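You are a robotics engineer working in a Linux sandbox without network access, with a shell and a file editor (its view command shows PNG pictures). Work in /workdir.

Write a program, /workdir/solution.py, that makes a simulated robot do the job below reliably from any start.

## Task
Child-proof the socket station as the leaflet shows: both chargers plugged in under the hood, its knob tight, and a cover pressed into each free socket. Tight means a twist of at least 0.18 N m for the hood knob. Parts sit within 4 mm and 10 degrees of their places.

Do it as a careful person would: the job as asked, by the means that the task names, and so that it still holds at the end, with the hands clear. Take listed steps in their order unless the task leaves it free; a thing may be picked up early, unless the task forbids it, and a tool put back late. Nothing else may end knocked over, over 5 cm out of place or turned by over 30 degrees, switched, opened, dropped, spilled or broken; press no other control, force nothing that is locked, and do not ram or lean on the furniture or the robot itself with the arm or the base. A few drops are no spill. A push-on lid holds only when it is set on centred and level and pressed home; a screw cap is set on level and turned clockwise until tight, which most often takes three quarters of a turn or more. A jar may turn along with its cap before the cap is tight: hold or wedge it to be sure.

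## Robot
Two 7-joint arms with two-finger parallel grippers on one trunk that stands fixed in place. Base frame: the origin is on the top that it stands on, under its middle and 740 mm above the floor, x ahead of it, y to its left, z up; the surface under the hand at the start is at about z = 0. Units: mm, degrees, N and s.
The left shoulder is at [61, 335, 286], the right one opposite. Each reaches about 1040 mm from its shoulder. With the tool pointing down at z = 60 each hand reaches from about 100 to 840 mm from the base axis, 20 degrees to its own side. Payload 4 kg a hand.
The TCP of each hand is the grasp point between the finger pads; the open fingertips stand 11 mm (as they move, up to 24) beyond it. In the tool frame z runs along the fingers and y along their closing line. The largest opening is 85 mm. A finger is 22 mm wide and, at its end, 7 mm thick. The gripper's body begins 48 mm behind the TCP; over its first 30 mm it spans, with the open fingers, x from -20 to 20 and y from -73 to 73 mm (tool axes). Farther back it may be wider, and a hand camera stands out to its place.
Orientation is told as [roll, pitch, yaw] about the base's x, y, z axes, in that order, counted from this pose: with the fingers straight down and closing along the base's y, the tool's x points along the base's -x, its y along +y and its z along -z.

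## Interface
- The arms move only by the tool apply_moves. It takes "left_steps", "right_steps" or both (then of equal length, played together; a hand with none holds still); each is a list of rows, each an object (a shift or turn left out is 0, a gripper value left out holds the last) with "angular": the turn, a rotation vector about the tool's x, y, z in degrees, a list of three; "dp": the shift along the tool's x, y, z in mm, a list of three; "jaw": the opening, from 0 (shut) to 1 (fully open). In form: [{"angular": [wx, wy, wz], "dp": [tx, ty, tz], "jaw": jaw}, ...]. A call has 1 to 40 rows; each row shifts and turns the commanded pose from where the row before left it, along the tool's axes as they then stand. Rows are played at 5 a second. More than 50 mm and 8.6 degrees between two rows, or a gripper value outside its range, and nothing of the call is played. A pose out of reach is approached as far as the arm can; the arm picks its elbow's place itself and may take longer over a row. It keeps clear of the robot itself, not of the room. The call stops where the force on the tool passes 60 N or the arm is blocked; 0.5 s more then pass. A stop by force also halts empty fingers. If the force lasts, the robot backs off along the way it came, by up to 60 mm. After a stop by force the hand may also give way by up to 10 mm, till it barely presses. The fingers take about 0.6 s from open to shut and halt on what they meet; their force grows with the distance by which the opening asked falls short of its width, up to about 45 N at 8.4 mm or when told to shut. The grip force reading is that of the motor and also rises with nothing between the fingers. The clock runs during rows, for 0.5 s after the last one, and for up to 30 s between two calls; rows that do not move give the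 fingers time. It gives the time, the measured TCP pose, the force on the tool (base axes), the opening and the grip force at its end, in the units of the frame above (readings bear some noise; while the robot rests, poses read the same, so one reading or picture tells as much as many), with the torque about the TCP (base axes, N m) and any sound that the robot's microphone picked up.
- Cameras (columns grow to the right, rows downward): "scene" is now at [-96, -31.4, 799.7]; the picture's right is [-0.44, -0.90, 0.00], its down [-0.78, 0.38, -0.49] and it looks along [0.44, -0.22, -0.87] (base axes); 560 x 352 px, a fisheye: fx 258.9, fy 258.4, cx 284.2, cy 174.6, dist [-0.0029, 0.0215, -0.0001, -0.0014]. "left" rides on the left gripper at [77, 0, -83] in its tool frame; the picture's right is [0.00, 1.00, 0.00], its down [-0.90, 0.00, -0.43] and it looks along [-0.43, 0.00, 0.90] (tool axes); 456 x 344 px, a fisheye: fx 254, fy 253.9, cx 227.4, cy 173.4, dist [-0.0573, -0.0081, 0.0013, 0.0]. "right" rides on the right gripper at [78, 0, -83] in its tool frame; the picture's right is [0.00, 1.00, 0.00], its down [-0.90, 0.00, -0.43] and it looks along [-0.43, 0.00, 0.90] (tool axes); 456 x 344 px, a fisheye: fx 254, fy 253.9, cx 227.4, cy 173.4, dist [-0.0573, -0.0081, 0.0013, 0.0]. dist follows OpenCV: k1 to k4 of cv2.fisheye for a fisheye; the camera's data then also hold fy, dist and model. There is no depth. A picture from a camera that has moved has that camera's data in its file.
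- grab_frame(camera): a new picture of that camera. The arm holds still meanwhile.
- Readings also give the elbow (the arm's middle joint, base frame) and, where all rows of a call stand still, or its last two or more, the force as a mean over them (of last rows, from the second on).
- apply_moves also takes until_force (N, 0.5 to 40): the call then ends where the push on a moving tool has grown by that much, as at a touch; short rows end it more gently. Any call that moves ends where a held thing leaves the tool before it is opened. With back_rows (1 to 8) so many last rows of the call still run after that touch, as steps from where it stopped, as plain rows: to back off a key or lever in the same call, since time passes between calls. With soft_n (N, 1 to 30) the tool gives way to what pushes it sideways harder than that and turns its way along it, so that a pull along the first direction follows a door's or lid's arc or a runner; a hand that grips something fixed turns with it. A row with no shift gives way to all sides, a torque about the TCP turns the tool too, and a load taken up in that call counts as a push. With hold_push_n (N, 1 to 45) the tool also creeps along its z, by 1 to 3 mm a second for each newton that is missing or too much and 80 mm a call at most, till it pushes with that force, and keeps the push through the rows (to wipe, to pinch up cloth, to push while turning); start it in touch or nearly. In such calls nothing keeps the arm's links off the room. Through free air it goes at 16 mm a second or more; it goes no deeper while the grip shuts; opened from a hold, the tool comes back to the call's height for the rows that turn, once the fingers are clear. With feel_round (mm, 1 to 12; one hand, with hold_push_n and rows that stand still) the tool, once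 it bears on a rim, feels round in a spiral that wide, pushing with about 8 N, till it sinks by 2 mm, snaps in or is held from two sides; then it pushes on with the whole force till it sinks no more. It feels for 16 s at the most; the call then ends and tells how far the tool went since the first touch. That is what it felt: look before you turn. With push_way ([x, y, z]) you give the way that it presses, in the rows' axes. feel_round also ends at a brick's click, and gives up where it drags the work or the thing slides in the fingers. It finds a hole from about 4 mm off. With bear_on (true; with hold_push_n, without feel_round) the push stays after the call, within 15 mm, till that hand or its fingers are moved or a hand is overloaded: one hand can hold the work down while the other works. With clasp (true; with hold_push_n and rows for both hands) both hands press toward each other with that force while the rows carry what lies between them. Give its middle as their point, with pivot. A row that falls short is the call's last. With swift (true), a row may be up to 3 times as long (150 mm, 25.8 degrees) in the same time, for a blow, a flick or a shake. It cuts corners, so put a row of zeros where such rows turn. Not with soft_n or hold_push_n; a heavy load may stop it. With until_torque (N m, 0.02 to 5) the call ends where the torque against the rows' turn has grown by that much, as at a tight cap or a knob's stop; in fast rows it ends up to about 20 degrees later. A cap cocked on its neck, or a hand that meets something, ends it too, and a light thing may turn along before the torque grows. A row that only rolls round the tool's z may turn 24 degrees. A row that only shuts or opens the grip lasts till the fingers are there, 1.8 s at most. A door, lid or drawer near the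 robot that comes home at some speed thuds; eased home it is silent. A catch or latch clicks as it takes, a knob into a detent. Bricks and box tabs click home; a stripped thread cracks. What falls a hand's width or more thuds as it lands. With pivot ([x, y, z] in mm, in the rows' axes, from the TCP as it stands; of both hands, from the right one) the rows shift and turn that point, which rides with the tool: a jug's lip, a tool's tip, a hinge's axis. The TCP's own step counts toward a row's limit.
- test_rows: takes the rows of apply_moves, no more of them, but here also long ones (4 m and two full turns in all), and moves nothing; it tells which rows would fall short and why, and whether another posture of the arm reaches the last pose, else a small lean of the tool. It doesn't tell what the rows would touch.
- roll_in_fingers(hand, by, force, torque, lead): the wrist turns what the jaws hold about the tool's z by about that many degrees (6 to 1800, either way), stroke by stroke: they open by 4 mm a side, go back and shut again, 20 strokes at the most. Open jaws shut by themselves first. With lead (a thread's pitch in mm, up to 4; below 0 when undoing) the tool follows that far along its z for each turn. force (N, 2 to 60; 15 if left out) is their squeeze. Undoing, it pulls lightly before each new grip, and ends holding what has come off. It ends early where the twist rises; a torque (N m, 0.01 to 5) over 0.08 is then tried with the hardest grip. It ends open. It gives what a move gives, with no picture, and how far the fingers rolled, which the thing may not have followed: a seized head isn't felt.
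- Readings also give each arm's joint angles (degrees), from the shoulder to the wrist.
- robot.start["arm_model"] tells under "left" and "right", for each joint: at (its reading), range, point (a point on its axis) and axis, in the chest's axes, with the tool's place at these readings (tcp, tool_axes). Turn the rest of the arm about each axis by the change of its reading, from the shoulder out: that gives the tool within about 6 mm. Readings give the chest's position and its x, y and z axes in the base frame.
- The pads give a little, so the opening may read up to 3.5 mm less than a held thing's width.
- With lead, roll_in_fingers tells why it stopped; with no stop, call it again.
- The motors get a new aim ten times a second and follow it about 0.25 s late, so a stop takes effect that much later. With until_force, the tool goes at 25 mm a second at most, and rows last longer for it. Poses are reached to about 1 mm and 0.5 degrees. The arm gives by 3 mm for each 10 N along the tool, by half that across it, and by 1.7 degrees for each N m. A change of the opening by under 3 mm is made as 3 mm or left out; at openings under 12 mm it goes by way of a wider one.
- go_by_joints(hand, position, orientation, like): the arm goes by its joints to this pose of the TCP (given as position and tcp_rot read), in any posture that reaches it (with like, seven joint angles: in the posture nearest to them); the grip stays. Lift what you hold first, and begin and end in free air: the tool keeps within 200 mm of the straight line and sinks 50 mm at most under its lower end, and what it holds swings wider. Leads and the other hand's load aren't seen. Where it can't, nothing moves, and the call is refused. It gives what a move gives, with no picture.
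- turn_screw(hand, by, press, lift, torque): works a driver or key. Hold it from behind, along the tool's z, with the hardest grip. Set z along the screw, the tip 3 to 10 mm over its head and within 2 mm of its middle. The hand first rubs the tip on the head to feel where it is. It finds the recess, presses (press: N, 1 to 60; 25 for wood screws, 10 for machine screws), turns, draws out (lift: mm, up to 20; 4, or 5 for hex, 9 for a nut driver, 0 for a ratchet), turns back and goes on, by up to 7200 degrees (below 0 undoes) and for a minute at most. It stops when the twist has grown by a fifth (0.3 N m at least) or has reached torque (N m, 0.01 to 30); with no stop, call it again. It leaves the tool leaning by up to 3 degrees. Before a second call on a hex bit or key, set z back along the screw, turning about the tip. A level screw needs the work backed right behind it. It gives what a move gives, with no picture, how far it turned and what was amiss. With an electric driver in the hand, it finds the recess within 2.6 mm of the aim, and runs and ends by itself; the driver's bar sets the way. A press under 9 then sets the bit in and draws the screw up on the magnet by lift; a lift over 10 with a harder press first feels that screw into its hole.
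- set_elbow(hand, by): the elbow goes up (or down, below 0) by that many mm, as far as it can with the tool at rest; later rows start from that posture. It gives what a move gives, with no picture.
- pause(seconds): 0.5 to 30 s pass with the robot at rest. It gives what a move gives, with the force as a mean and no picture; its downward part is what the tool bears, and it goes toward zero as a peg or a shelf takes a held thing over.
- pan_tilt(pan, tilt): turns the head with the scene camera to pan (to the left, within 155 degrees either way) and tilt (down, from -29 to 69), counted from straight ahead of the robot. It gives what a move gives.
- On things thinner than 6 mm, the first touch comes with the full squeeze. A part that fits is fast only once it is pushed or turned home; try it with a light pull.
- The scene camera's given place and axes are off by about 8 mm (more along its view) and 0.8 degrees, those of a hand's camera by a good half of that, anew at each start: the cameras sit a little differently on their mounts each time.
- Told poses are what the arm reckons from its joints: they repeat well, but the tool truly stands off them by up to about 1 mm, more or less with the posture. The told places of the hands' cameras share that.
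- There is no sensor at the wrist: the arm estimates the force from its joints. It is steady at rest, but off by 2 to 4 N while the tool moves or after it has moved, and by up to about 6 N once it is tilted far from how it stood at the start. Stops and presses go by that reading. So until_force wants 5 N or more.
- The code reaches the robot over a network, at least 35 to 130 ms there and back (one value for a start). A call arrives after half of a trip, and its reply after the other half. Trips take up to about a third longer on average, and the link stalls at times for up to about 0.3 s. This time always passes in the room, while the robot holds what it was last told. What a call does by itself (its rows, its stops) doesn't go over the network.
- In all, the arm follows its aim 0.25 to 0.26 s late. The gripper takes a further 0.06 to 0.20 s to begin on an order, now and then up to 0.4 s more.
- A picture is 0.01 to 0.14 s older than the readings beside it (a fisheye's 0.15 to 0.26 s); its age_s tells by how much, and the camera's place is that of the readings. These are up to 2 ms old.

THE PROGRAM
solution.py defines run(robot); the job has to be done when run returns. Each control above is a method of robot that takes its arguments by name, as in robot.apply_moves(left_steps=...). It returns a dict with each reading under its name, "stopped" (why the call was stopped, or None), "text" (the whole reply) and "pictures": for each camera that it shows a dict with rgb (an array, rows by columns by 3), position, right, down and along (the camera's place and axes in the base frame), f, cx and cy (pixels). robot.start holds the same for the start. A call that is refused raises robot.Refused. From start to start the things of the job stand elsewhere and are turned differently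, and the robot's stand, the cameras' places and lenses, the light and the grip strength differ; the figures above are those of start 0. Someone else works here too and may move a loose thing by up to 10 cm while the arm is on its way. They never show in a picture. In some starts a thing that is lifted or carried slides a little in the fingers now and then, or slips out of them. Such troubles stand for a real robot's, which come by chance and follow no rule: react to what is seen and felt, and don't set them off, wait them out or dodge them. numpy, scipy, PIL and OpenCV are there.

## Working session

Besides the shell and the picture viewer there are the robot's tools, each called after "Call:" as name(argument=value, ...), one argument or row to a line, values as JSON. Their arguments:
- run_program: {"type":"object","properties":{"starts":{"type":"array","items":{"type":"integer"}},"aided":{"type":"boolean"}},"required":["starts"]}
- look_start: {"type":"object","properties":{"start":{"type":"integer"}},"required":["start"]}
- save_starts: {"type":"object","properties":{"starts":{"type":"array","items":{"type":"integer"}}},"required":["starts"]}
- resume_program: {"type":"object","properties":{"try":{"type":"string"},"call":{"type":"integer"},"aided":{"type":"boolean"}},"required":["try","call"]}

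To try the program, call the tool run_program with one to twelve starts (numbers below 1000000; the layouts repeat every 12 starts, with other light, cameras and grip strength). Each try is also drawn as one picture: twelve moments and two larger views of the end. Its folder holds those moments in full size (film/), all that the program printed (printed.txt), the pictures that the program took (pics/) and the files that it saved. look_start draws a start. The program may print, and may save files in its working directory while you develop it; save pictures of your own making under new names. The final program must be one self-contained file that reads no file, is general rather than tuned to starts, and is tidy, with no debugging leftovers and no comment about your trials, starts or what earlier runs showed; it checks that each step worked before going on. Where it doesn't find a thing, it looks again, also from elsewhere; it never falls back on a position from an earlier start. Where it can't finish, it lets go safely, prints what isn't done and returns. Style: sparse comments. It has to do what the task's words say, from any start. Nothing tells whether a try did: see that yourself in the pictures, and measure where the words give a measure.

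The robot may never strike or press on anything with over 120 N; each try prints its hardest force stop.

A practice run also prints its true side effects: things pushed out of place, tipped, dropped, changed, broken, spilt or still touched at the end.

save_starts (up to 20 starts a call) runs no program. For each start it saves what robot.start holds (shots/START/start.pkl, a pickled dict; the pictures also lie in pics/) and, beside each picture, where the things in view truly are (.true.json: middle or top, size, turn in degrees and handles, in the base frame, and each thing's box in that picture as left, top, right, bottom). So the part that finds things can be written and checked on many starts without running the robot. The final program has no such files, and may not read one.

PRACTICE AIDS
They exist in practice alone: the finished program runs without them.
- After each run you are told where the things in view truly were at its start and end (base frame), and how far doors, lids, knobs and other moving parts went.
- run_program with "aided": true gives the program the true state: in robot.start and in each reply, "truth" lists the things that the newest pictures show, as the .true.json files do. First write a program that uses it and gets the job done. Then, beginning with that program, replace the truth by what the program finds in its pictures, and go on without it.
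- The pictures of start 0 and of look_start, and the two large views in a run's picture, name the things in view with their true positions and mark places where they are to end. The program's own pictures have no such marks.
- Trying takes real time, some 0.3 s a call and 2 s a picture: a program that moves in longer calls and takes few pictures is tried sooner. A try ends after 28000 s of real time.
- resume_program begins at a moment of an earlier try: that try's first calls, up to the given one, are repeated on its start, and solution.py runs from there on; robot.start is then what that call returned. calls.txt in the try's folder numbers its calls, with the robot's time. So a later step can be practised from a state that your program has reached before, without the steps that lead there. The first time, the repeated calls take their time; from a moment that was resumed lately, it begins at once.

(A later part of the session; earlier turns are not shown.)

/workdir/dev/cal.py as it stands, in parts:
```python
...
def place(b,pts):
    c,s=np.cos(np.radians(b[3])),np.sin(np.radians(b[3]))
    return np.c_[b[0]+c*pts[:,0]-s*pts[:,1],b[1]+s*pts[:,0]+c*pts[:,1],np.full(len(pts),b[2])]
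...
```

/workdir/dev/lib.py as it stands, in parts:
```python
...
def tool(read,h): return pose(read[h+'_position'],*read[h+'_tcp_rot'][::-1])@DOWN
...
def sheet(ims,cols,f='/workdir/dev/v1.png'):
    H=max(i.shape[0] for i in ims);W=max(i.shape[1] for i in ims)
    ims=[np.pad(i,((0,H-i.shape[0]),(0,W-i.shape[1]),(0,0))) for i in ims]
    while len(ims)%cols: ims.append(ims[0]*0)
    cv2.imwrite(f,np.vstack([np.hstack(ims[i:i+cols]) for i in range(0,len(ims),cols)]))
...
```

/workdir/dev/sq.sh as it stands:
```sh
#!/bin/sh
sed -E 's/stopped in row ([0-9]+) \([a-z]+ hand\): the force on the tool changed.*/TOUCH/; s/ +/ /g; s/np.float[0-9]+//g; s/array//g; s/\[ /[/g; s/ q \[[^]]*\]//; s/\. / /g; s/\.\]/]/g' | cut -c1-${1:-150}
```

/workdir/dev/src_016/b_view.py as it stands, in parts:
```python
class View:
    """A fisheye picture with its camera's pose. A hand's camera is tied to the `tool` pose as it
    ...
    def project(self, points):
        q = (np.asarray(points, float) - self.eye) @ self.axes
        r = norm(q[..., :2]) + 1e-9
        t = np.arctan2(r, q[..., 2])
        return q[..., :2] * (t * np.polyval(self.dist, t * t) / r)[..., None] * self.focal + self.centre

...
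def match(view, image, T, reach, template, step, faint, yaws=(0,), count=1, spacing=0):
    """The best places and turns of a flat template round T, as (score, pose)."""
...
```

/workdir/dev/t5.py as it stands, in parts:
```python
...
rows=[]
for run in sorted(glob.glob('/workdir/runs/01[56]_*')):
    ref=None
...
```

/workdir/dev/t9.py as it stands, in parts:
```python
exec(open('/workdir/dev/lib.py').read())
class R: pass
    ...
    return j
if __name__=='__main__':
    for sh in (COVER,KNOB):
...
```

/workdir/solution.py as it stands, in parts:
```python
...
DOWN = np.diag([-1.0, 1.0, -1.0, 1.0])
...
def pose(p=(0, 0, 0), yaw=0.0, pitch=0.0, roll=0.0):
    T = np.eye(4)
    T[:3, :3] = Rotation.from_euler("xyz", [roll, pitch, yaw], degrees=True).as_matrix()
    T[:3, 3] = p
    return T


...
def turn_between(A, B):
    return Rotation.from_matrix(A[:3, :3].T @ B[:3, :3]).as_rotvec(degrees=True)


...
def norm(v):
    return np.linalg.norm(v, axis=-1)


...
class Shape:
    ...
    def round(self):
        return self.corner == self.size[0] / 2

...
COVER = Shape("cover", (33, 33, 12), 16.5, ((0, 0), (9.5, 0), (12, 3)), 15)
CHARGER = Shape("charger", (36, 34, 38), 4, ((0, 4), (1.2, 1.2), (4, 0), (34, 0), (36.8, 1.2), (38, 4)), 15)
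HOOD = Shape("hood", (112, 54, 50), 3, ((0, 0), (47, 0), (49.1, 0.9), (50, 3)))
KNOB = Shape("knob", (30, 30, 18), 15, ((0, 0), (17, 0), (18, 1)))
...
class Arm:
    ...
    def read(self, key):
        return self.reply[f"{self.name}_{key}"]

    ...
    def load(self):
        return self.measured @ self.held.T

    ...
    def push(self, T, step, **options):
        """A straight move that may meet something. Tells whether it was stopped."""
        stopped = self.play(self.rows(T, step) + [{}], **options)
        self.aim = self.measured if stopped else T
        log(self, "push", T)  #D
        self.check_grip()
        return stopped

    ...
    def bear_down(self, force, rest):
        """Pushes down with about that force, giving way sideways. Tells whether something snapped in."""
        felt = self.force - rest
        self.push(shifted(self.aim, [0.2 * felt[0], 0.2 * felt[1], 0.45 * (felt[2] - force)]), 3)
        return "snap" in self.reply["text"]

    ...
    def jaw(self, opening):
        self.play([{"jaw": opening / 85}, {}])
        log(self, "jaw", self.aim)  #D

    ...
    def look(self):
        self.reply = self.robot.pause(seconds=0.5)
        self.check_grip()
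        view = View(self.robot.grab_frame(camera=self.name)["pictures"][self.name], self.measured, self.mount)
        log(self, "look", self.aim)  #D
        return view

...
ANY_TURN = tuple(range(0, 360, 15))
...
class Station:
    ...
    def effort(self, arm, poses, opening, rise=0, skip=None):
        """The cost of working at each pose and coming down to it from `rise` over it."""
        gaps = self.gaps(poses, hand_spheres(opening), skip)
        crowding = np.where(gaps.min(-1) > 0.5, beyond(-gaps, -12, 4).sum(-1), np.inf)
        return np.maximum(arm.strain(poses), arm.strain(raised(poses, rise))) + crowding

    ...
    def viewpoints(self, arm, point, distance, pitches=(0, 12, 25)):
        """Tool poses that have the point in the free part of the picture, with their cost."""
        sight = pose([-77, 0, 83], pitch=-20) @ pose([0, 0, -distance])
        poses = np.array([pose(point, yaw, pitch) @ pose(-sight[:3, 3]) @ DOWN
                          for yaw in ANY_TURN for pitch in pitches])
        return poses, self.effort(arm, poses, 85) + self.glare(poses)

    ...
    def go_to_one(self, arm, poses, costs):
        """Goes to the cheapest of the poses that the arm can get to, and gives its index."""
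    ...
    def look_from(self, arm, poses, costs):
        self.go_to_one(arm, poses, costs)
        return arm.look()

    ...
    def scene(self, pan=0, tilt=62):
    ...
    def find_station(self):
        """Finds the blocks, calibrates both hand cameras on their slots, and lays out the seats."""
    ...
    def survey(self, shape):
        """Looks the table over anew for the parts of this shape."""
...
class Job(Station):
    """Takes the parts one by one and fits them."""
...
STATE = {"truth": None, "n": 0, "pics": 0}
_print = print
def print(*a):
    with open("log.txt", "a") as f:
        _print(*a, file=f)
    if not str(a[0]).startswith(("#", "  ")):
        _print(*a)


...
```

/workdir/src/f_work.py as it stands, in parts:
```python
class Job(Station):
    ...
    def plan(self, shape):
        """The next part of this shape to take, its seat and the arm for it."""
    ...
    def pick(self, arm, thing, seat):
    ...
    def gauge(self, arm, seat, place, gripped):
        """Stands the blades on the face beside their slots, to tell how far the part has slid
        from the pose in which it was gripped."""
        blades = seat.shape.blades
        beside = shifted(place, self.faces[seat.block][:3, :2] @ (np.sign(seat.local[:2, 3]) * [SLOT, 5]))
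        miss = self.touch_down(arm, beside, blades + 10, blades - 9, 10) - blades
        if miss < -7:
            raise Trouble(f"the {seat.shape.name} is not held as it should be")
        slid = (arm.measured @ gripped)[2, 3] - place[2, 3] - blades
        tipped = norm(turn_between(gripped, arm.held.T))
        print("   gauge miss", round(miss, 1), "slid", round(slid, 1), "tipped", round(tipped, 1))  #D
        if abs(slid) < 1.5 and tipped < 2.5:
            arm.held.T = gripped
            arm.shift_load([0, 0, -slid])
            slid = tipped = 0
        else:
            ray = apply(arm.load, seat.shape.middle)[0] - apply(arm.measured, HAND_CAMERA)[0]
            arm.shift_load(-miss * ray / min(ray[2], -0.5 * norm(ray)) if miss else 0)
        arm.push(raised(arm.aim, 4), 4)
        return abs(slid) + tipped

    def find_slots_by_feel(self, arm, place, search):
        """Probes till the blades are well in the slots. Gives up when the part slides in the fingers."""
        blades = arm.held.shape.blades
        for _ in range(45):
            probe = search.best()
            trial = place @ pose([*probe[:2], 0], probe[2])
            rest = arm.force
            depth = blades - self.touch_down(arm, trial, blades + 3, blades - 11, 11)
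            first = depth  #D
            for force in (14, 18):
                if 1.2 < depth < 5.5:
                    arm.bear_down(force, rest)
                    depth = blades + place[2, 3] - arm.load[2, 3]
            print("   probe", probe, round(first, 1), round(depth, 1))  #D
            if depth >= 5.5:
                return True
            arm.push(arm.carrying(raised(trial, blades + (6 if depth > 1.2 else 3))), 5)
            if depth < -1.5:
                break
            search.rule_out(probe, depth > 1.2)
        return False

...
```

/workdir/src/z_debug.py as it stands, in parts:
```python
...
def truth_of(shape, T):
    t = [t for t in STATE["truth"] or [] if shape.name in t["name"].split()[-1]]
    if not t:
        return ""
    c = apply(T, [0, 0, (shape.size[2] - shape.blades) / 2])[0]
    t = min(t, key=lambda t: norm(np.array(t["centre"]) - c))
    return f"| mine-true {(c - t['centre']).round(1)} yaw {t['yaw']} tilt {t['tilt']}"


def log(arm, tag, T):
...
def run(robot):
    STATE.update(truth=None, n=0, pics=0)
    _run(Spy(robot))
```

```bash
cd /workdir; for r in 3 12; do echo == $r; grep -hE "^   (gauge|probe|press|stud|sits|blocked)|roll|Setback" runs/018_start$r/log.txt | sed -E 's/#.*(fingers rolled)/\1/; s/mine-true//' | dev/sq.sh 110 | awk '{printf "%s%s", $0, (/sits/?"\n":";")}'; done
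```

```text
== 3
 gauge miss -0.9 slid -0.1 tipped 0.4; probe [0 0 0] 5.3 8.8; sits charger [0.54 -0.26 0.31 0 0 -0.42] 0.99 | [1.6 0.7 -0.2] yaw 180.0 tilt 0
 gauge miss -1.1 slid -0.2 tipped 0.3; probe [0 0 0] 5.2 8.3; sits charger [-0.09 -0.42 -0.98 0 0 0.45] 0.94 | [1 0.7 -1.5] yaw -180.0 tilt 0
 gauge miss 0.9 slid 0.2 tipped 0.0; probe [0 0 0] 8.2 8.2; sits cover [0.42 0.09 -1.16 0 0 -0 ] 0.95 | [1.3 1.1 -1.7] yaw 0.0 tilt 0
 gauge miss 0.3 slid -0.2 tipped 0.0; probe [0 0 0] 5.5 8.4; sits cover [0.29 0.01 -0.62 0 0 -0 ] 0.95 | [1.2 1.2 -1.1] yaw 0.0 tilt 0
 gauge miss 0.1 slid -0.0 tipped 0.0; probe [0 0 0] 8.2 8.2; sits cover [0.68 0.51 1.35 0 0 -0 ] 0.92 | [1.6 1.5 0.9] yaw 0.0 tilt 0
 gauge miss 0.7 slid 0.2 tipped 0.0; probe [0 0 0] 8.8 8.8; sits cover [0.89 -0.1 -0.05 0 0 -0 ] 0.9 | [1.8 0.9 -0.5] yaw -1.0 tilt 0
 gauge miss 3.3 slid 3.9 tipped 0.0; probe [0 0 0] 0.2 0.2; probe [-1 0 -6] -0.0 -0.0; probe [1 0 6] 0.1 0.1; probe [-0.5 -1.5 3 ] 0.5 0.5; probe [0.5 1.5 -3 ] 0.1 0.1; probe [-1.5 1 5 ] -0.1 -0.1; probe [1.5 -1 -5 ] 0.1 0.1; probe [-0.5 0 13 ] -0.0 -0.0; probe [0.5 0 -13 ] 0.1 0.1; probe [-2.5 -1 -1 ] 0.3 0.3; probe [2.5 1 1 ] -0.1 -0.1; probe [-1 2.5 0 ] -0.1 -0.1; probe [1 -2.5 0 ] 0.9 0.9; probe [0.5 2 9 ] 0.1 0.1; probe [-0.5 -2 -9 ] 2.6 2.7; probe [-0.5 -2 -5 ] 2.0 2.0; probe [-0.5 -2 -13 ] 4.9 9.0; sits cover [-0.14 -0.15 6.1 0 0 0 ] 0.84 | [-0.2 -0 -0.4] yaw 178.0 tilt 1
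 press top 6.2 True -0.1; gauge miss 0.3 slid 0.0 tipped 0.0; probe [0 0 0] 4.1 5.0; probe [0 0 0] 4.1 4.7; probe [0 0 -3] 2.4 2.5; probe [0 0 3] 2.7 2.7; probe [0 0 0] 4.4 4.9; probe [0 0 -4] 2.4 2.4; probe [0 0 4] 2.5 2.6; probe [0 0 -7] 2.0 2.0; probe [0 0 0] 4.6 5.0; probe [0 0 6] 1.8 1.9; probe [0 0 -3] 2.8 2.8; probe [0 0 3] 2.7 2.7; probe [0 0 8] 1.7 1.8; probe [0 0 0] 4.8 5.2; probe [0 0 -7] 2.0 2.1; probe [0 0 -3] 2.6 2.8; probe [0 0 4] 2.6 2.6; probe [0 0 8] 1.8 1.8; probe [0 0 0] 4.9 5.5; probe [0 0 -6] 2.2 2.2; probe [0 0 4] 2.6 2.6; probe [0 0 -3] 2.8 2.9; probe [0 0 -9] 1.7 1.7; probe [0 0 0] 4.5 4.7; probe [0 0 7] 2.1 2.1; probe [0 0 -4] 2.8 2.8; probe [0 0 3] 3.0 3.0; probe [0 0 -7] 2.2 2.3; probe [0 0 0] 4.8 5.6; sits cover [-0.25 0.01 -0.64 0 0 0 ] 0.83 | [-0.2 0.1 -1.1] yaw 180.0 tilt 0
 stud [0 0 0] 0.1; sits hood [0.59 -0.34 1.29 0 0 0.22] 0.92 | [1.6 0 1.3] yaw -90.0 tilt 0
 stud [0 0 0] 11.3; stud [-1.5 -1 0 ] 11.9; stud [1.5 1 0 ] 11.8; stud [-1 1.5 0 ] 5.8;fingers rolled: 720.0 strokes: 6;fingers rolled: 720.0 strokes: 6;fingers rolled: 693.0 strokes: 7 stopped: the twist at the wrist rose to the torque asked for; sits knob [0.3 -0.49 -1.03 0 0 -0 ] 0.89 | [1.4 0.6 -1 ] yaw 139.0 tilt 0
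== 12
 gauge miss 0.1 slid 0.1 tipped 0.7; probe [0 0 0] 4.6 8.6; sits charger [0.08 0.38 -0.6 0 0 -0.54] 0.99 | [0 0.1 -1.1] yaw -1.0 tilt 0
 gauge miss -0.0 slid -0.1 tipped 0.9; probe [0 0 0] 8.1 8.1; sits charger [-0.01 -0.34 0.07 0 0 0.41] 0.86 | [-0 -0.2 -0.4] yaw -180.0 tilt 0
 gauge miss 1.0 slid 0.1 tipped 0.0; probe [0 0 0] 4.6 8.9; sits cover [0.14 0.16 -0.69 0 0 -0 ] 0.96 | [0.1 0.2 -1.2] yaw 0.0 tilt 0
 gauge miss 0.4 slid 0.0 tipped 0.0; probe [0 0 0] 6.8 6.8; sits cover [0.22 0.82 0.4 0 0 0 ] 0.96 | [0.2 0.4 -0.1] yaw 0.0 tilt 0
 gauge miss 0.5 slid 0.1 tipped 0.0; probe [0 0 0] 7.6 7.6; sits cover [0.23 0.59 1.6 0 0 -0 ] 0.97 | [0.2 0.7 0.1] yaw 0.0 tilt 0
 blocked it found no way there; nothing moved; gauge miss -0.1 slid 0.2 tipped 0.0; probe [0 0 0] 5.1 8.6; sits cover [0.21 -0.03 -1.11 0 0 0 ] 0.79 | [0.1 -0.3 -1.6] yaw 0.0 tilt 0
 gauge miss 0.2 slid -0.0 tipped 0.0; probe [0 0 0] 4.8 8.1; sits cover [0.27 -0.94 1.94 0 0 0 ] 0.96 | [0.2 -1 1.4] yaw -180.0 tilt 0
 gauge miss 0.6 slid -0.0 tipped 0.0; probe [0 0 0] 5.0 8.2; sits cover [-0.04 -0.69 0.88 0 0 0 ] 0.95 | [0 -0.8 0.4] yaw 180.0 tilt 0
 stud [0 0 0] -1.0; sits hood [1.16 -0.52 -0.3 0 0 0.31] 0.96 | [0.1 0.2 -0.3] yaw -90.0 tilt 0
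 stud [0 0 0] 5.8;fingers rolled: 720.0 strokes: 6;fingers rolled: 720.0 strokes: 6;fingers rolled: 684.0 strokes: 7 stopped: the twist at the wrist rose to the torque asked for; sits knob [0.26 -0.24 -2.16 0 0 -0 ] 0.95 | [0.3 -0.2 -2.2] yaw 151.0 tilt 0
```

```bash
cd /workdir && grep -n "roll" runs/018_start12/calls.txt | cut -c1-160; cat > dev/expB.py <<'E'
import pickle
def _run(robot):
    st=pickle.load(open('/workdir/shots/12/start.pkl','rb'))
    robot.start.update({k:st[k] for k in ('arm_model',)})
    job=Job(robot); a=job.arms[1]
    def knob():
        t=robot.grab_frame(camera='right')['truth']; return [(x['centre'],x['yaw']) for x in t if 'knob' in x['name']]
    def mz():
        a.reply=robot.pause(seconds=.5); return a.read('moment')[2]
    _print(knob(),mz()); a.jaw(0); _print(mz(),a.read('width'))
    for i in range(16):
        a.push(a.aim@pose(yaw=1.0 if i<6 else 3),5); s=a.reply['text']
        _print(i,round(turn_between(a.aim,a.measured)[2],1),mz(),knob()[0][1],'crack' in s,end='; ')
    a.jaw(44); _print(mz())
    for tq in (.5,.7,1,1.4,2):
        r=robot.roll_in_fingers(hand='right',by=200,force=20,torque=tq,lead=1.0)
        _print(tq,[l for l in r['text'].split('\n') if not l.startswith(("left_", "right_","time","chest","head"))],knob())
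E
cat src/*.py dev/expB.py > solution.py
```

```text
388:388 659.0 s roll_in_fingers
389:389 719.1 s roll_in_fingers
390:390 786.5 s roll_in_fingers
```

Call:
resume_program(
  try="018_start12",
  call=390,
  aided=true,
)

```text
start 12: the program crashed; ended at 787 s after 1 calls; force stops 0; side effects: none; picture: runs/019_start12/film.png
truly, at the start (base frame, mm): charger hood middle [371.0, 318.0, 25.0], turned -106.0 degrees; wall charger middle [343.0, 223.0, 34.0], turned -82.0 degrees; wall charger middle [287.0, 215.0, 34.0], turned -82.0 degrees; socket cover middle [232.0, 208.0, 21.0], turned -82.0 degrees; socket cover middle [176.0, 200.0, 21.0], turned -82.0 degrees; socket cover middle [306.0, -402.0, 21.0], turned -123.0 degrees; socket cover middle [259.0, -372.0, 21.0], turned -123.0 degrees; socket cover middle [212.0, -341.0, 21.0], turned -123.0 degrees; socket cover middle [165.0, -310.0, 21.0], turned -123.0 degrees; hood knob middle [77.0, 180.0, 9.0], turned 156.0 degrees; socket leaflet middle [557.0, -97.0, 133.0], turned -85.0 degrees; plug rail middle [260.0, 212.0, 11.0], turned -82.0 degrees; plug rail middle [236.0, -356.0, 11.0], turned -123.0 degrees
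truly, at the end (base frame, mm): charger hood middle [271.0, 122.0, 59.0], turned -90.0 degrees; wall charger middle [300.0, 123.0, 46.0], turned -1.0 degrees; wall charger middle [240.0, 123.0, 46.0], turned -180.0 degrees; socket cover middle [300.0, -180.0, 33.0], turned 0.0 degrees; socket cover middle [300.0, 55.0, 33.0], turned 0.0 degrees; socket cover middle [240.0, 55.0, 34.0], turned 0.0 degrees; socket cover middle [240.0, -240.0, 33.0], turned 180.0 degrees; socket cover middle [300.0, -240.0, 33.0], turned 0.0 degrees; socket cover middle [240.0, -180.0, 37.0], turned 180.0 degrees; hood knob middle [270.0, 123.0, 93.0], turned 150.0 degrees; plug rail middle [260.0, 211.0, 11.0], turned -82.0 degrees; socket leaflet middle [557.0, -97.0, 133.0], turned -85.0 degrees
Traceback (most recent call last):
  File "solution.py", line 1361, in run
    _run(Spy(robot))
    ~~~~^^^^^^^^^^^^
  File "solution.py", line 1371, in _run
    _print(knob(),mz()); a.jaw(0); _print(mz(),a.read('width'))
           ~~~~^^
  File "solution.py", line 1368, in knob
    t=robot.grab_frame(camera='right')['truth']; return [(x['centre'],x['yaw']) for x in t if 'knob' in x['name']]
      ~~~~~~~~~~~~~~~~^^^^^^^^^^^^^^^^
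  File "solution.py", line 1341, in call
    pickle.dump({"cam": kw["camera"], "pic": out["pictures"][kw["camera"]], "read": STATE["last"], "truth": out.get("truth"),
                                                                                    ~~~~~^^^^^^^^
KeyError: 'last'
```

```bash
cd /workdir && sed -i 's/STATE.update(truth=None, n=0, pics=0)/STATE.update(truth=None, n=0, pics=0, last={k: v for k, v in robot.start.items() if k != "pictures"})/' src/z_debug.py && cat src/*.py dev/expB.py > solution.py
```

```text
(no output)
```

Call:
resume_program(
  try="018_start12",
  call=390,
  aided=true,
)

```text
start 12: the program ran to its end; ended at 927 s after 64 calls; force stops 0; side effects: none; picture: runs/020_start12/film.png
truly, at the start (base frame, mm): charger hood middle [371.0, 318.0, 25.0], turned -106.0 degrees; wall charger middle [343.0, 223.0, 34.0], turned -82.0 degrees; wall charger middle [287.0, 215.0, 34.0], turned -82.0 degrees; socket cover middle [232.0, 208.0, 21.0], turned -82.0 degrees; socket cover middle [176.0, 200.0, 21.0], turned -82.0 degrees; socket cover middle [306.0, -402.0, 21.0], turned -123.0 degrees; socket cover middle [259.0, -372.0, 21.0], turned -123.0 degrees; socket cover middle [212.0, -341.0, 21.0], turned -123.0 degrees; socket cover middle [165.0, -310.0, 21.0], turned -123.0 degrees; hood knob middle [77.0, 180.0, 9.0], turned 156.0 degrees; socket leaflet middle [557.0, -97.0, 133.0], turned -85.0 degrees; plug rail middle [260.0, 212.0, 11.0], turned -82.0 degrees; plug rail middle [236.0, -356.0, 11.0], turned -123.0 degrees
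truly, at the end (base frame, mm): charger hood middle [271.0, 122.0, 59.0], turned -90.0 degrees; wall charger middle [300.0, 123.0, 46.0], turned -1.0 degrees; socket cover middle [300.0, -180.0, 33.0], turned 0.0 degrees; socket cover middle [300.0, 55.0, 33.0], turned 0.0 degrees; socket cover middle [240.0, 55.0, 34.0], turned 0.0 degrees; socket cover middle [240.0, -240.0, 33.0], turned 180.0 degrees; socket cover middle [300.0, -240.0, 33.0], turned 0.0 degrees; socket cover middle [240.0, -180.0, 37.0], turned 180.0 degrees; hood knob middle [270.0, 123.0, 93.0], turned 138.0 degrees; plug rail middle [260.0, 211.0, 11.0], turned -82.0 degrees; socket leaflet middle [557.0, -97.0, 133.0], turned -85.0 degrees
[([270.0, 123.0, 93.0], 150.0)] 0.09
-0.07 29.6
0 -0.7 0.4 150.0 False; 1 -0.8 0.17 150.0 False; 2 -0.9 0.31 149.0 False; 3 -0.8 0.34 149.0 False; 4 -0.9 0.48 149.0 False; 5 -0.7 0.36 148.0 False; 6 -1.0 0.55 146.0 False; 7 -0.9 0.44 144.0 False; 8 -0.7 0.35 144.0 False; 9 -0.9 0.38 144.0 False; 10 -0.9 0.33 144.0 False; 11 -0.7 0.36 144.0 False; 12 -0.8 0.2 144.0 False; 13 -0.5 0.19 144.0 False; 14 -0.0 -0.03 144.0 False; 15 -0.7 0.13 144.0 False; 0.11
0.5 ['fingers rolled: 1.0', 'strokes: 2', 'stopped: the twist at the wrist rose to the torque asked for'] [([270.0, 123.0, 93.0], 141.0)]
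0.7 ['fingers rolled: 117.0', 'strokes: 4', 'stopped: the twist at the wrist rose to the torque asked for'] [([270.0, 123.0, 93.0], 142.0)]
1 ['fingers rolled: 200.0', 'strokes: 3'] [([270.0, 123.0, 93.0], 139.0)]
1.4 ['fingers rolled: 200.0', 'strokes: 3'] [([270.0, 123.0, 93.0], 139.0)]
2 ['fingers rolled: 200.0', 'strokes: 3'] [([270.0, 123.0, 93.0], 138.0)]
```

```bash
cd /workdir && python3 - <<'E'
def sub(p,a,b):
    s=open(p).read(); assert s.count(a)==1,(p,a,s.count(a)); open(p,'w').write(s.replace(a,b))
p='src/f_work.py'
sub(p,'''            for force in (14, 18):
                if 1.2 < depth < 5.5:
                    arm.bear_down(force, rest)
                    depth = blades + place[2, 3] - arm.load[2, 3]
''','''            for force in (14, 18):
                if 2.2 < depth < 5.5:
                    arm.bear_down(force, rest)
                    depth = blades + place[2, 3] - arm.load[2, 3]
''')
sub(p,'if depth >= 5.5:','if depth > 4:')
sub(p,'if abs(slid) < 1.5 and tipped < 2.5:','if abs(slid) < 0.9 and tipped < 2.5:')
E
cat > dev/expB.py <<'E'
def _run(robot):
    job=Job(robot); job.find_station(); job.survey(CHARGER)
    rng=np.random.default_rng(int(abs(robot.start['left_position'][0])*10+robot.start['pictures']['scene']['rgb'].sum())%100000)
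    spots=[(270,-60),(150,-120),(380,-40),(150,60),(280,-200),(270,60),(390,-200)]; rng.shuffle(spots)
    for shape,spot in zip((CHARGER,CHARGER,COVER,COVER,COVER,HOOD,KNOB),spots):
        try:
            arm,thing,seat=job.plan(shape); job.pick(arm,thing,seat)
            poses=np.array([pose([*spot,rng.uniform(130,170)],y,rng.uniform(0,50))@DOWN for y in ANY_TURN])
            job.go_to_one(arm,poses,job.effort(arm,poses,60)+rng.uniform(0,5,len(poses)))
            arm.held=None; arm.jaw(80); robot.pause(seconds=3)
            v=arm.look()
            job.loose=[t for t in job.loose]
        except Trouble as e:
            print('T',e)
            for a in job.arms: a.held=None
    job.scene(); truth=STATE['truth']; STATE['pics']=99; job.scene()
    job.loose=[]
    for t in truth:
        k=t['name'].split()[-1]
        if k in('cover','charger','hood','knob') and -300<t['centre'][1]<170:
            STATE['pics']=STATE['pics']//10*10+9
            arm=job.arms[int(t['centre'][1]>-50)]
            poses,costs=job.viewpoints(arm,t['centre'],190,(0,12,25))
            print('  part',STATE['pics']+1,t['name'],t['centre'],t['tilt'],t['yaw'],t.get('foot_top_z'))
            for i in range(4):
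                try: job.look_from(arm,poses,costs)
                except Trouble: break
                costs=costs+30*(norm(poses[:,:2,0]-arm.aim[:2,0])<1.0)
E
cat src/*.py dev/expB.py > solution.py
```

```text
(no output)
```

Call:
run_program(
  starts=[20,22,25],
  aided=true,
)

```text
start 20: the program ran to its end; ended at 735 s after 343 calls; force stops 0; side effects: none; picture: runs/021_start20/film.png
truly, at the start (base frame, mm): charger hood middle [346.0, 322.0, 25.0], turned -98.0 degrees; wall charger middle [329.0, 241.0, 34.0], turned -89.0 degrees; wall charger middle [273.0, 239.0, 34.0], turned -89.0 degrees; socket cover middle [217.0, 238.0, 21.0], turned -89.0 degrees; socket cover middle [161.0, 236.0, 21.0], turned -89.0 degrees; socket cover middle [323.0, -339.0, 21.0], turned -98.0 degrees; socket cover middle [268.0, -331.0, 21.0], turned -98.0 degrees; socket cover middle [212.0, -324.0, 21.0], turned -98.0 degrees; socket cover middle [157.0, -316.0, 21.0], turned -98.0 degrees; hood knob middle [212.0, 340.0, 9.0], turned 164.0 degrees; socket leaflet middle [565.0, -39.0, 133.0], turned -95.0 degrees; plug rail middle [240.0, -327.0, 11.0], turned -98.0 degrees; plug rail middle [245.0, 238.0, 11.0], turned -89.0 degrees
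truly, at the end (base frame, mm): charger hood middle [389.0, -207.0, 28.0], turned -90.0 degrees; wall charger middle [376.0, -44.0, 18.0], turned -167.0 degrees; wall charger middle [278.0, -58.0, 27.0], turned -166.0 degrees; socket cover middle [323.0, -61.0, 13.0], turned -152.0 degrees; socket cover middle [71.0, -102.0, 14.0], turned -102.0 degrees; socket cover middle [268.0, -331.0, 21.0], turned -98.0 degrees; socket cover middle [212.0, -324.0, 21.0], turned -98.0 degrees; socket cover middle [157.0, -316.0, 21.0], turned -98.0 degrees; hood knob middle [65.0, 73.0, 9.0], turned -34.0 degrees; plug rail middle [245.0, 238.0, 11.0], turned -89.0 degrees; plug rail middle [240.0, -327.0, 11.0], turned -98.0 degrees

start 22: the program ran to its end; ended at 693 s after 331 calls; force stops 0; side effects: none; picture: runs/021_start22/film.png
truly, at the start (base frame, mm): charger hood middle [323.0, 338.0, 25.0], turned -73.0 degrees; wall charger middle [315.0, 238.0, 34.0], turned -85.0 degrees; wall charger middle [259.0, 233.0, 34.0], turned -85.0 degrees; socket cover middle [204.0, 229.0, 21.0], turned -85.0 degrees; socket cover middle [148.0, 225.0, 21.0], turned -85.0 degrees; socket cover middle [397.0, -366.0, 21.0], turned -89.0 degrees; socket cover middle [341.0, -367.0, 21.0], turned -89.0 degrees; socket cover middle [285.0, -368.0, 21.0], turned -89.0 degrees; socket cover middle [229.0, -368.0, 21.0], turned -89.0 degrees; hood knob middle [216.0, 321.0, 9.0], turned 176.0 degrees; socket leaflet middle [576.0, -62.0, 133.0], turned -85.0 degrees; plug rail middle [232.0, 231.0, 11.0], turned -85.0 degrees; plug rail middle [313.0, -367.0, 11.0], turned -89.0 degrees
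truly, at the end (base frame, mm): charger hood middle [160.0, 44.0, 25.0], turned 20.0 degrees; wall charger middle [337.0, -47.0, 18.0], turned -134.0 degrees; wall charger middle [245.0, -71.0, 18.0], turned 103.0 degrees; socket cover middle [231.0, 97.0, 48.0], turned -133.0 degrees; socket cover middle [148.0, 225.0, 21.0], turned -85.0 degrees; socket cover middle [403.0, -184.0, 14.0], turned -39.0 degrees; socket cover middle [412.0, 162.0, 11.0], turned 155.0 degrees; socket cover middle [285.0, -368.0, 21.0], turned -89.0 degrees; socket cover middle [229.0, -368.0, 21.0], turned -89.0 degrees; hood knob middle [155.0, -109.0, 9.0], turned -28.0 degrees; plug rail middle [313.0, -367.0, 11.0], turned -89.0 degrees; plug rail middle [232.0, 231.0, 11.0], turned -85.0 degrees; socket leaflet middle [576.0, -62.0, 133.0], turned -85.0 degrees

start 25: the program ran to its end; ended at 726 s after 328 calls; force stops 0; side effects: none; picture: runs/021_start25/film.png
truly, at the start (base frame, mm): charger hood middle [379.0, 328.0, 25.0], turned -95.0 degrees; wall charger middle [342.0, 212.0, 34.0], turned -96.0 degrees; wall charger middle [287.0, 218.0, 34.0], turned -96.0 degrees; socket cover middle [231.0, 223.0, 21.0], turned -96.0 degrees; socket cover middle [175.0, 229.0, 21.0], turned -96.0 degrees; socket cover middle [358.0, -336.0, 21.0], turned -88.0 degrees; socket cover middle [302.0, -338.0, 21.0], turned -88.0 degrees; socket cover middle [246.0, -340.0, 21.0], turned -88.0 degrees; socket cover middle [191.0, -342.0, 21.0], turned -88.0 degrees; hood knob middle [289.0, 311.0, 9.0], turned 172.0 degrees; socket leaflet middle [561.0, 24.0, 133.0], turned -85.0 degrees; plug rail middle [259.0, 221.0, 11.0], turned -96.0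 degrees; plug rail middle [274.0, -339.0, 11.0], turned -88.0 degrees
truly, at the end (base frame, mm): charger hood middle [243.0, -278.0, 59.0], turned 167.0 degrees; wall charger middle [296.0, -108.0, 18.0], turned 117.0 degrees; wall charger middle [388.0, -43.0, 27.0], turned 165.0 degrees; socket cover middle [144.0, 155.0, 14.0], turned 96.0 degrees; socket cover middle [272.0, 57.0, 48.0], turned 29.0 degrees; socket cover middle [402.0, -192.0, 14.0], turned -28.0 degrees; socket cover middle [302.0, -338.0, 21.0], turned -88.0 degrees; socket cover middle [246.0, -340.0, 21.0], turned -88.0 degrees; socket cover middle [191.0, -342.0, 21.0], turned -88.0 degrees; hood knob middle [123.0, -70.0, 9.0], turned -53.0 degrees; plug rail middle [274.0, -339.0, 11.0], turned -88.0 degrees; plug rail middle [259.0, 221.0, 11.0], turned -96.0 degrees; socket leaflet middle [561.0, 24.0, 133.0], turned -85.0 degrees
```

```bash
cd /workdir && grep -h "  part" runs/021_*/log.txt | cut -c1-120; cat > dev/t10.py <<'E'
exec(open('/workdir/dev/lib.py').read())
import re,os
def cases(pat='021_*'):
    for run in sorted(glob.glob('/workdir/runs/'+pat)):
        for l in open(run+'/log.txt'):
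            m=re.match(r'  part (\d+) \w+ (\w+) \[(.*?)\] (\S+) (\S+)',l)
            if m:
                n=int(m[1]); D=[load(f) for i in range(4) if os.path.exists(f:=f'{run}/p{n+i}.pkl')]
                yield run[-2:]+'/'+m[1],{s.name:s for s in (COVER,CHARGER,HOOD,KNOB)}[m[2]],np.array(eval(m[3])),m[4],[View(d['pic'],tool(d['read'],d['cam']),d['mount'][d['cam']]) for d in D],D
if __name__=='__main__':
    ims=[]
    for name,sh,c,tilt,V,D in cases():
        if sh.name not in sys.argv[1:]: continue
        for v in V[:4]:
            p=v.project(c); half=42*(2.2 if sh is HOOD else 1); sc=84/half
            M=np.array([[-sc,0,(p[0]+half)*sc],[0,-sc,(p[1]+half)*sc]])
            im=cv2.warpAffine(v.rgb.astype(np.uint8),M,(168,168),flags=cv2.INTER_CUBIC)[...,::-1].copy()
            cv2.putText(im,f'{name} {tilt}',(3,12),0,.4,(0,255,255),1); ims.append(im)
    sheet(ims,8)
E
python3 dev/t10.py cover charger
```

```text
  part 110 charger hood [389.0, -207.0, 28.0] 3 -90.0 [0.0, 55.0]
  part 120 wall charger [376.0, -44.0, 18.0] 90 -167.0 [0.0, 36.0]
  part 130 wall charger [278.0, -58.0, 27.0] 0 -166.0 [0.0, 53.0]
  part 140 socket cover [323.0, -61.0, 13.0] 58 -152.0 [-10.0, 36.0]
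  part 150 socket cover [71.0, -102.0, 14.0] 180 -102.0 [0.0, 27.0]
  part 160 socket cover [423.0, -205.0, 14.0] 180 154.0 [0.0, 27.0]
  part 170 hood knob [65.0, 73.0, 9.0] 0 -34.0 [0.0, 18.0]
  part 110 charger hood [160.0, 44.0, 25.0] 0 20.0 [0.0, 50.0]
  part 120 wall charger [337.0, -47.0, 18.0] 90 -134.0 [0.0, 36.0]
  part 130 wall charger [245.0, -71.0, 18.0] 90 103.0 [0.0, 36.0]
  part 140 socket cover [231.0, 97.0, 48.0] 180 -133.0 [34.0, 61.0]
  part 150 socket cover [403.0, -184.0, 14.0] 180 -39.0 [0.0, 27.0]
  part 160 socket cover [412.0, 162.0, 11.0] 46 155.0 [-10.0, 32.0]
  part 170 hood knob [155.0, -109.0, 9.0] 0 -28.0 [0.0, 18.0]
  part 110 charger hood [243.0, -278.0, 59.0] 0 167.0 [34.0, 84.0]
  part 120 wall charger [296.0, -108.0, 18.0] 90 117.0 [0.0, 36.0]
  part 130 wall charger [388.0, -43.0, 27.0] 0 165.0 [0.0, 53.0]
  part 140 socket cover [144.0, 155.0, 14.0] 180 96.0 [0.0, 27.0]
  part 150 socket cover [272.0, 57.0, 48.0] 1 29.0 [34.0, 61.0]
  part 160 socket cover [402.0, -192.0, 14.0] 180 -28.0 [0.0, 27.0]
  part 170 hood knob [123.0, -70.0, 9.0] 180 -53.0 [0.0, 18.0]
```

View /workdir/dev/v1.png

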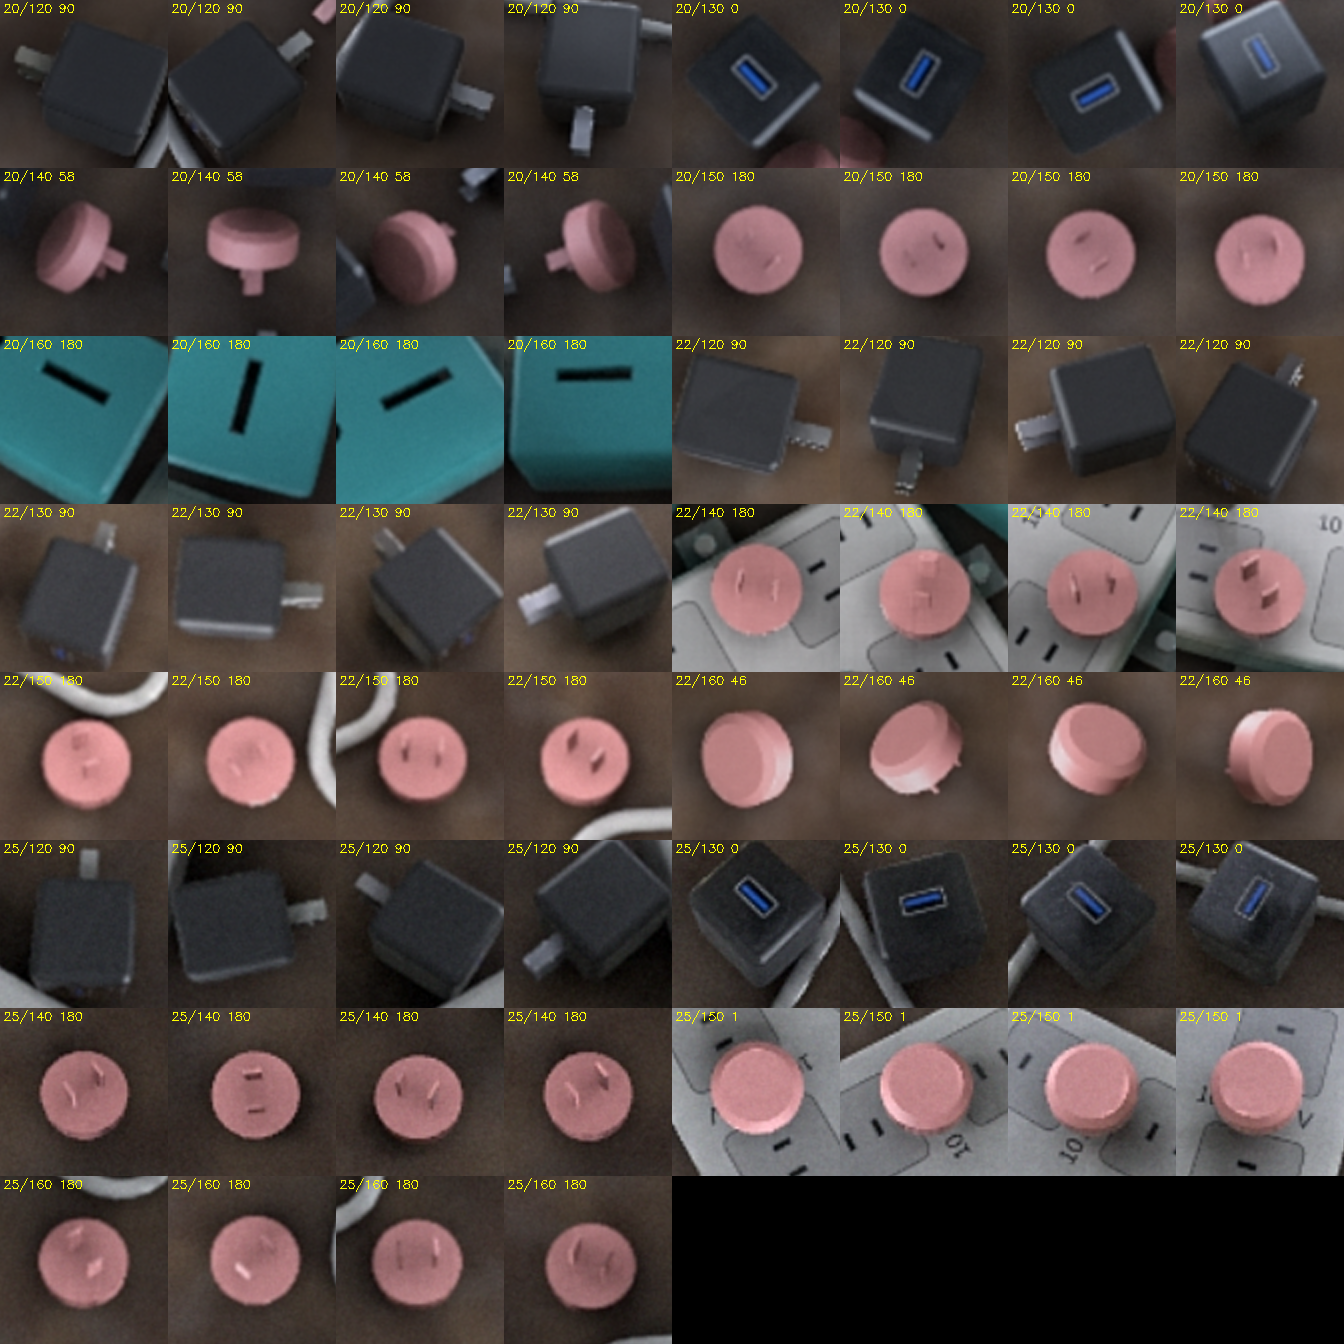

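```bash
cd /workdir && python3 dev/t10.py hood knob
```

```text
(no output)
```

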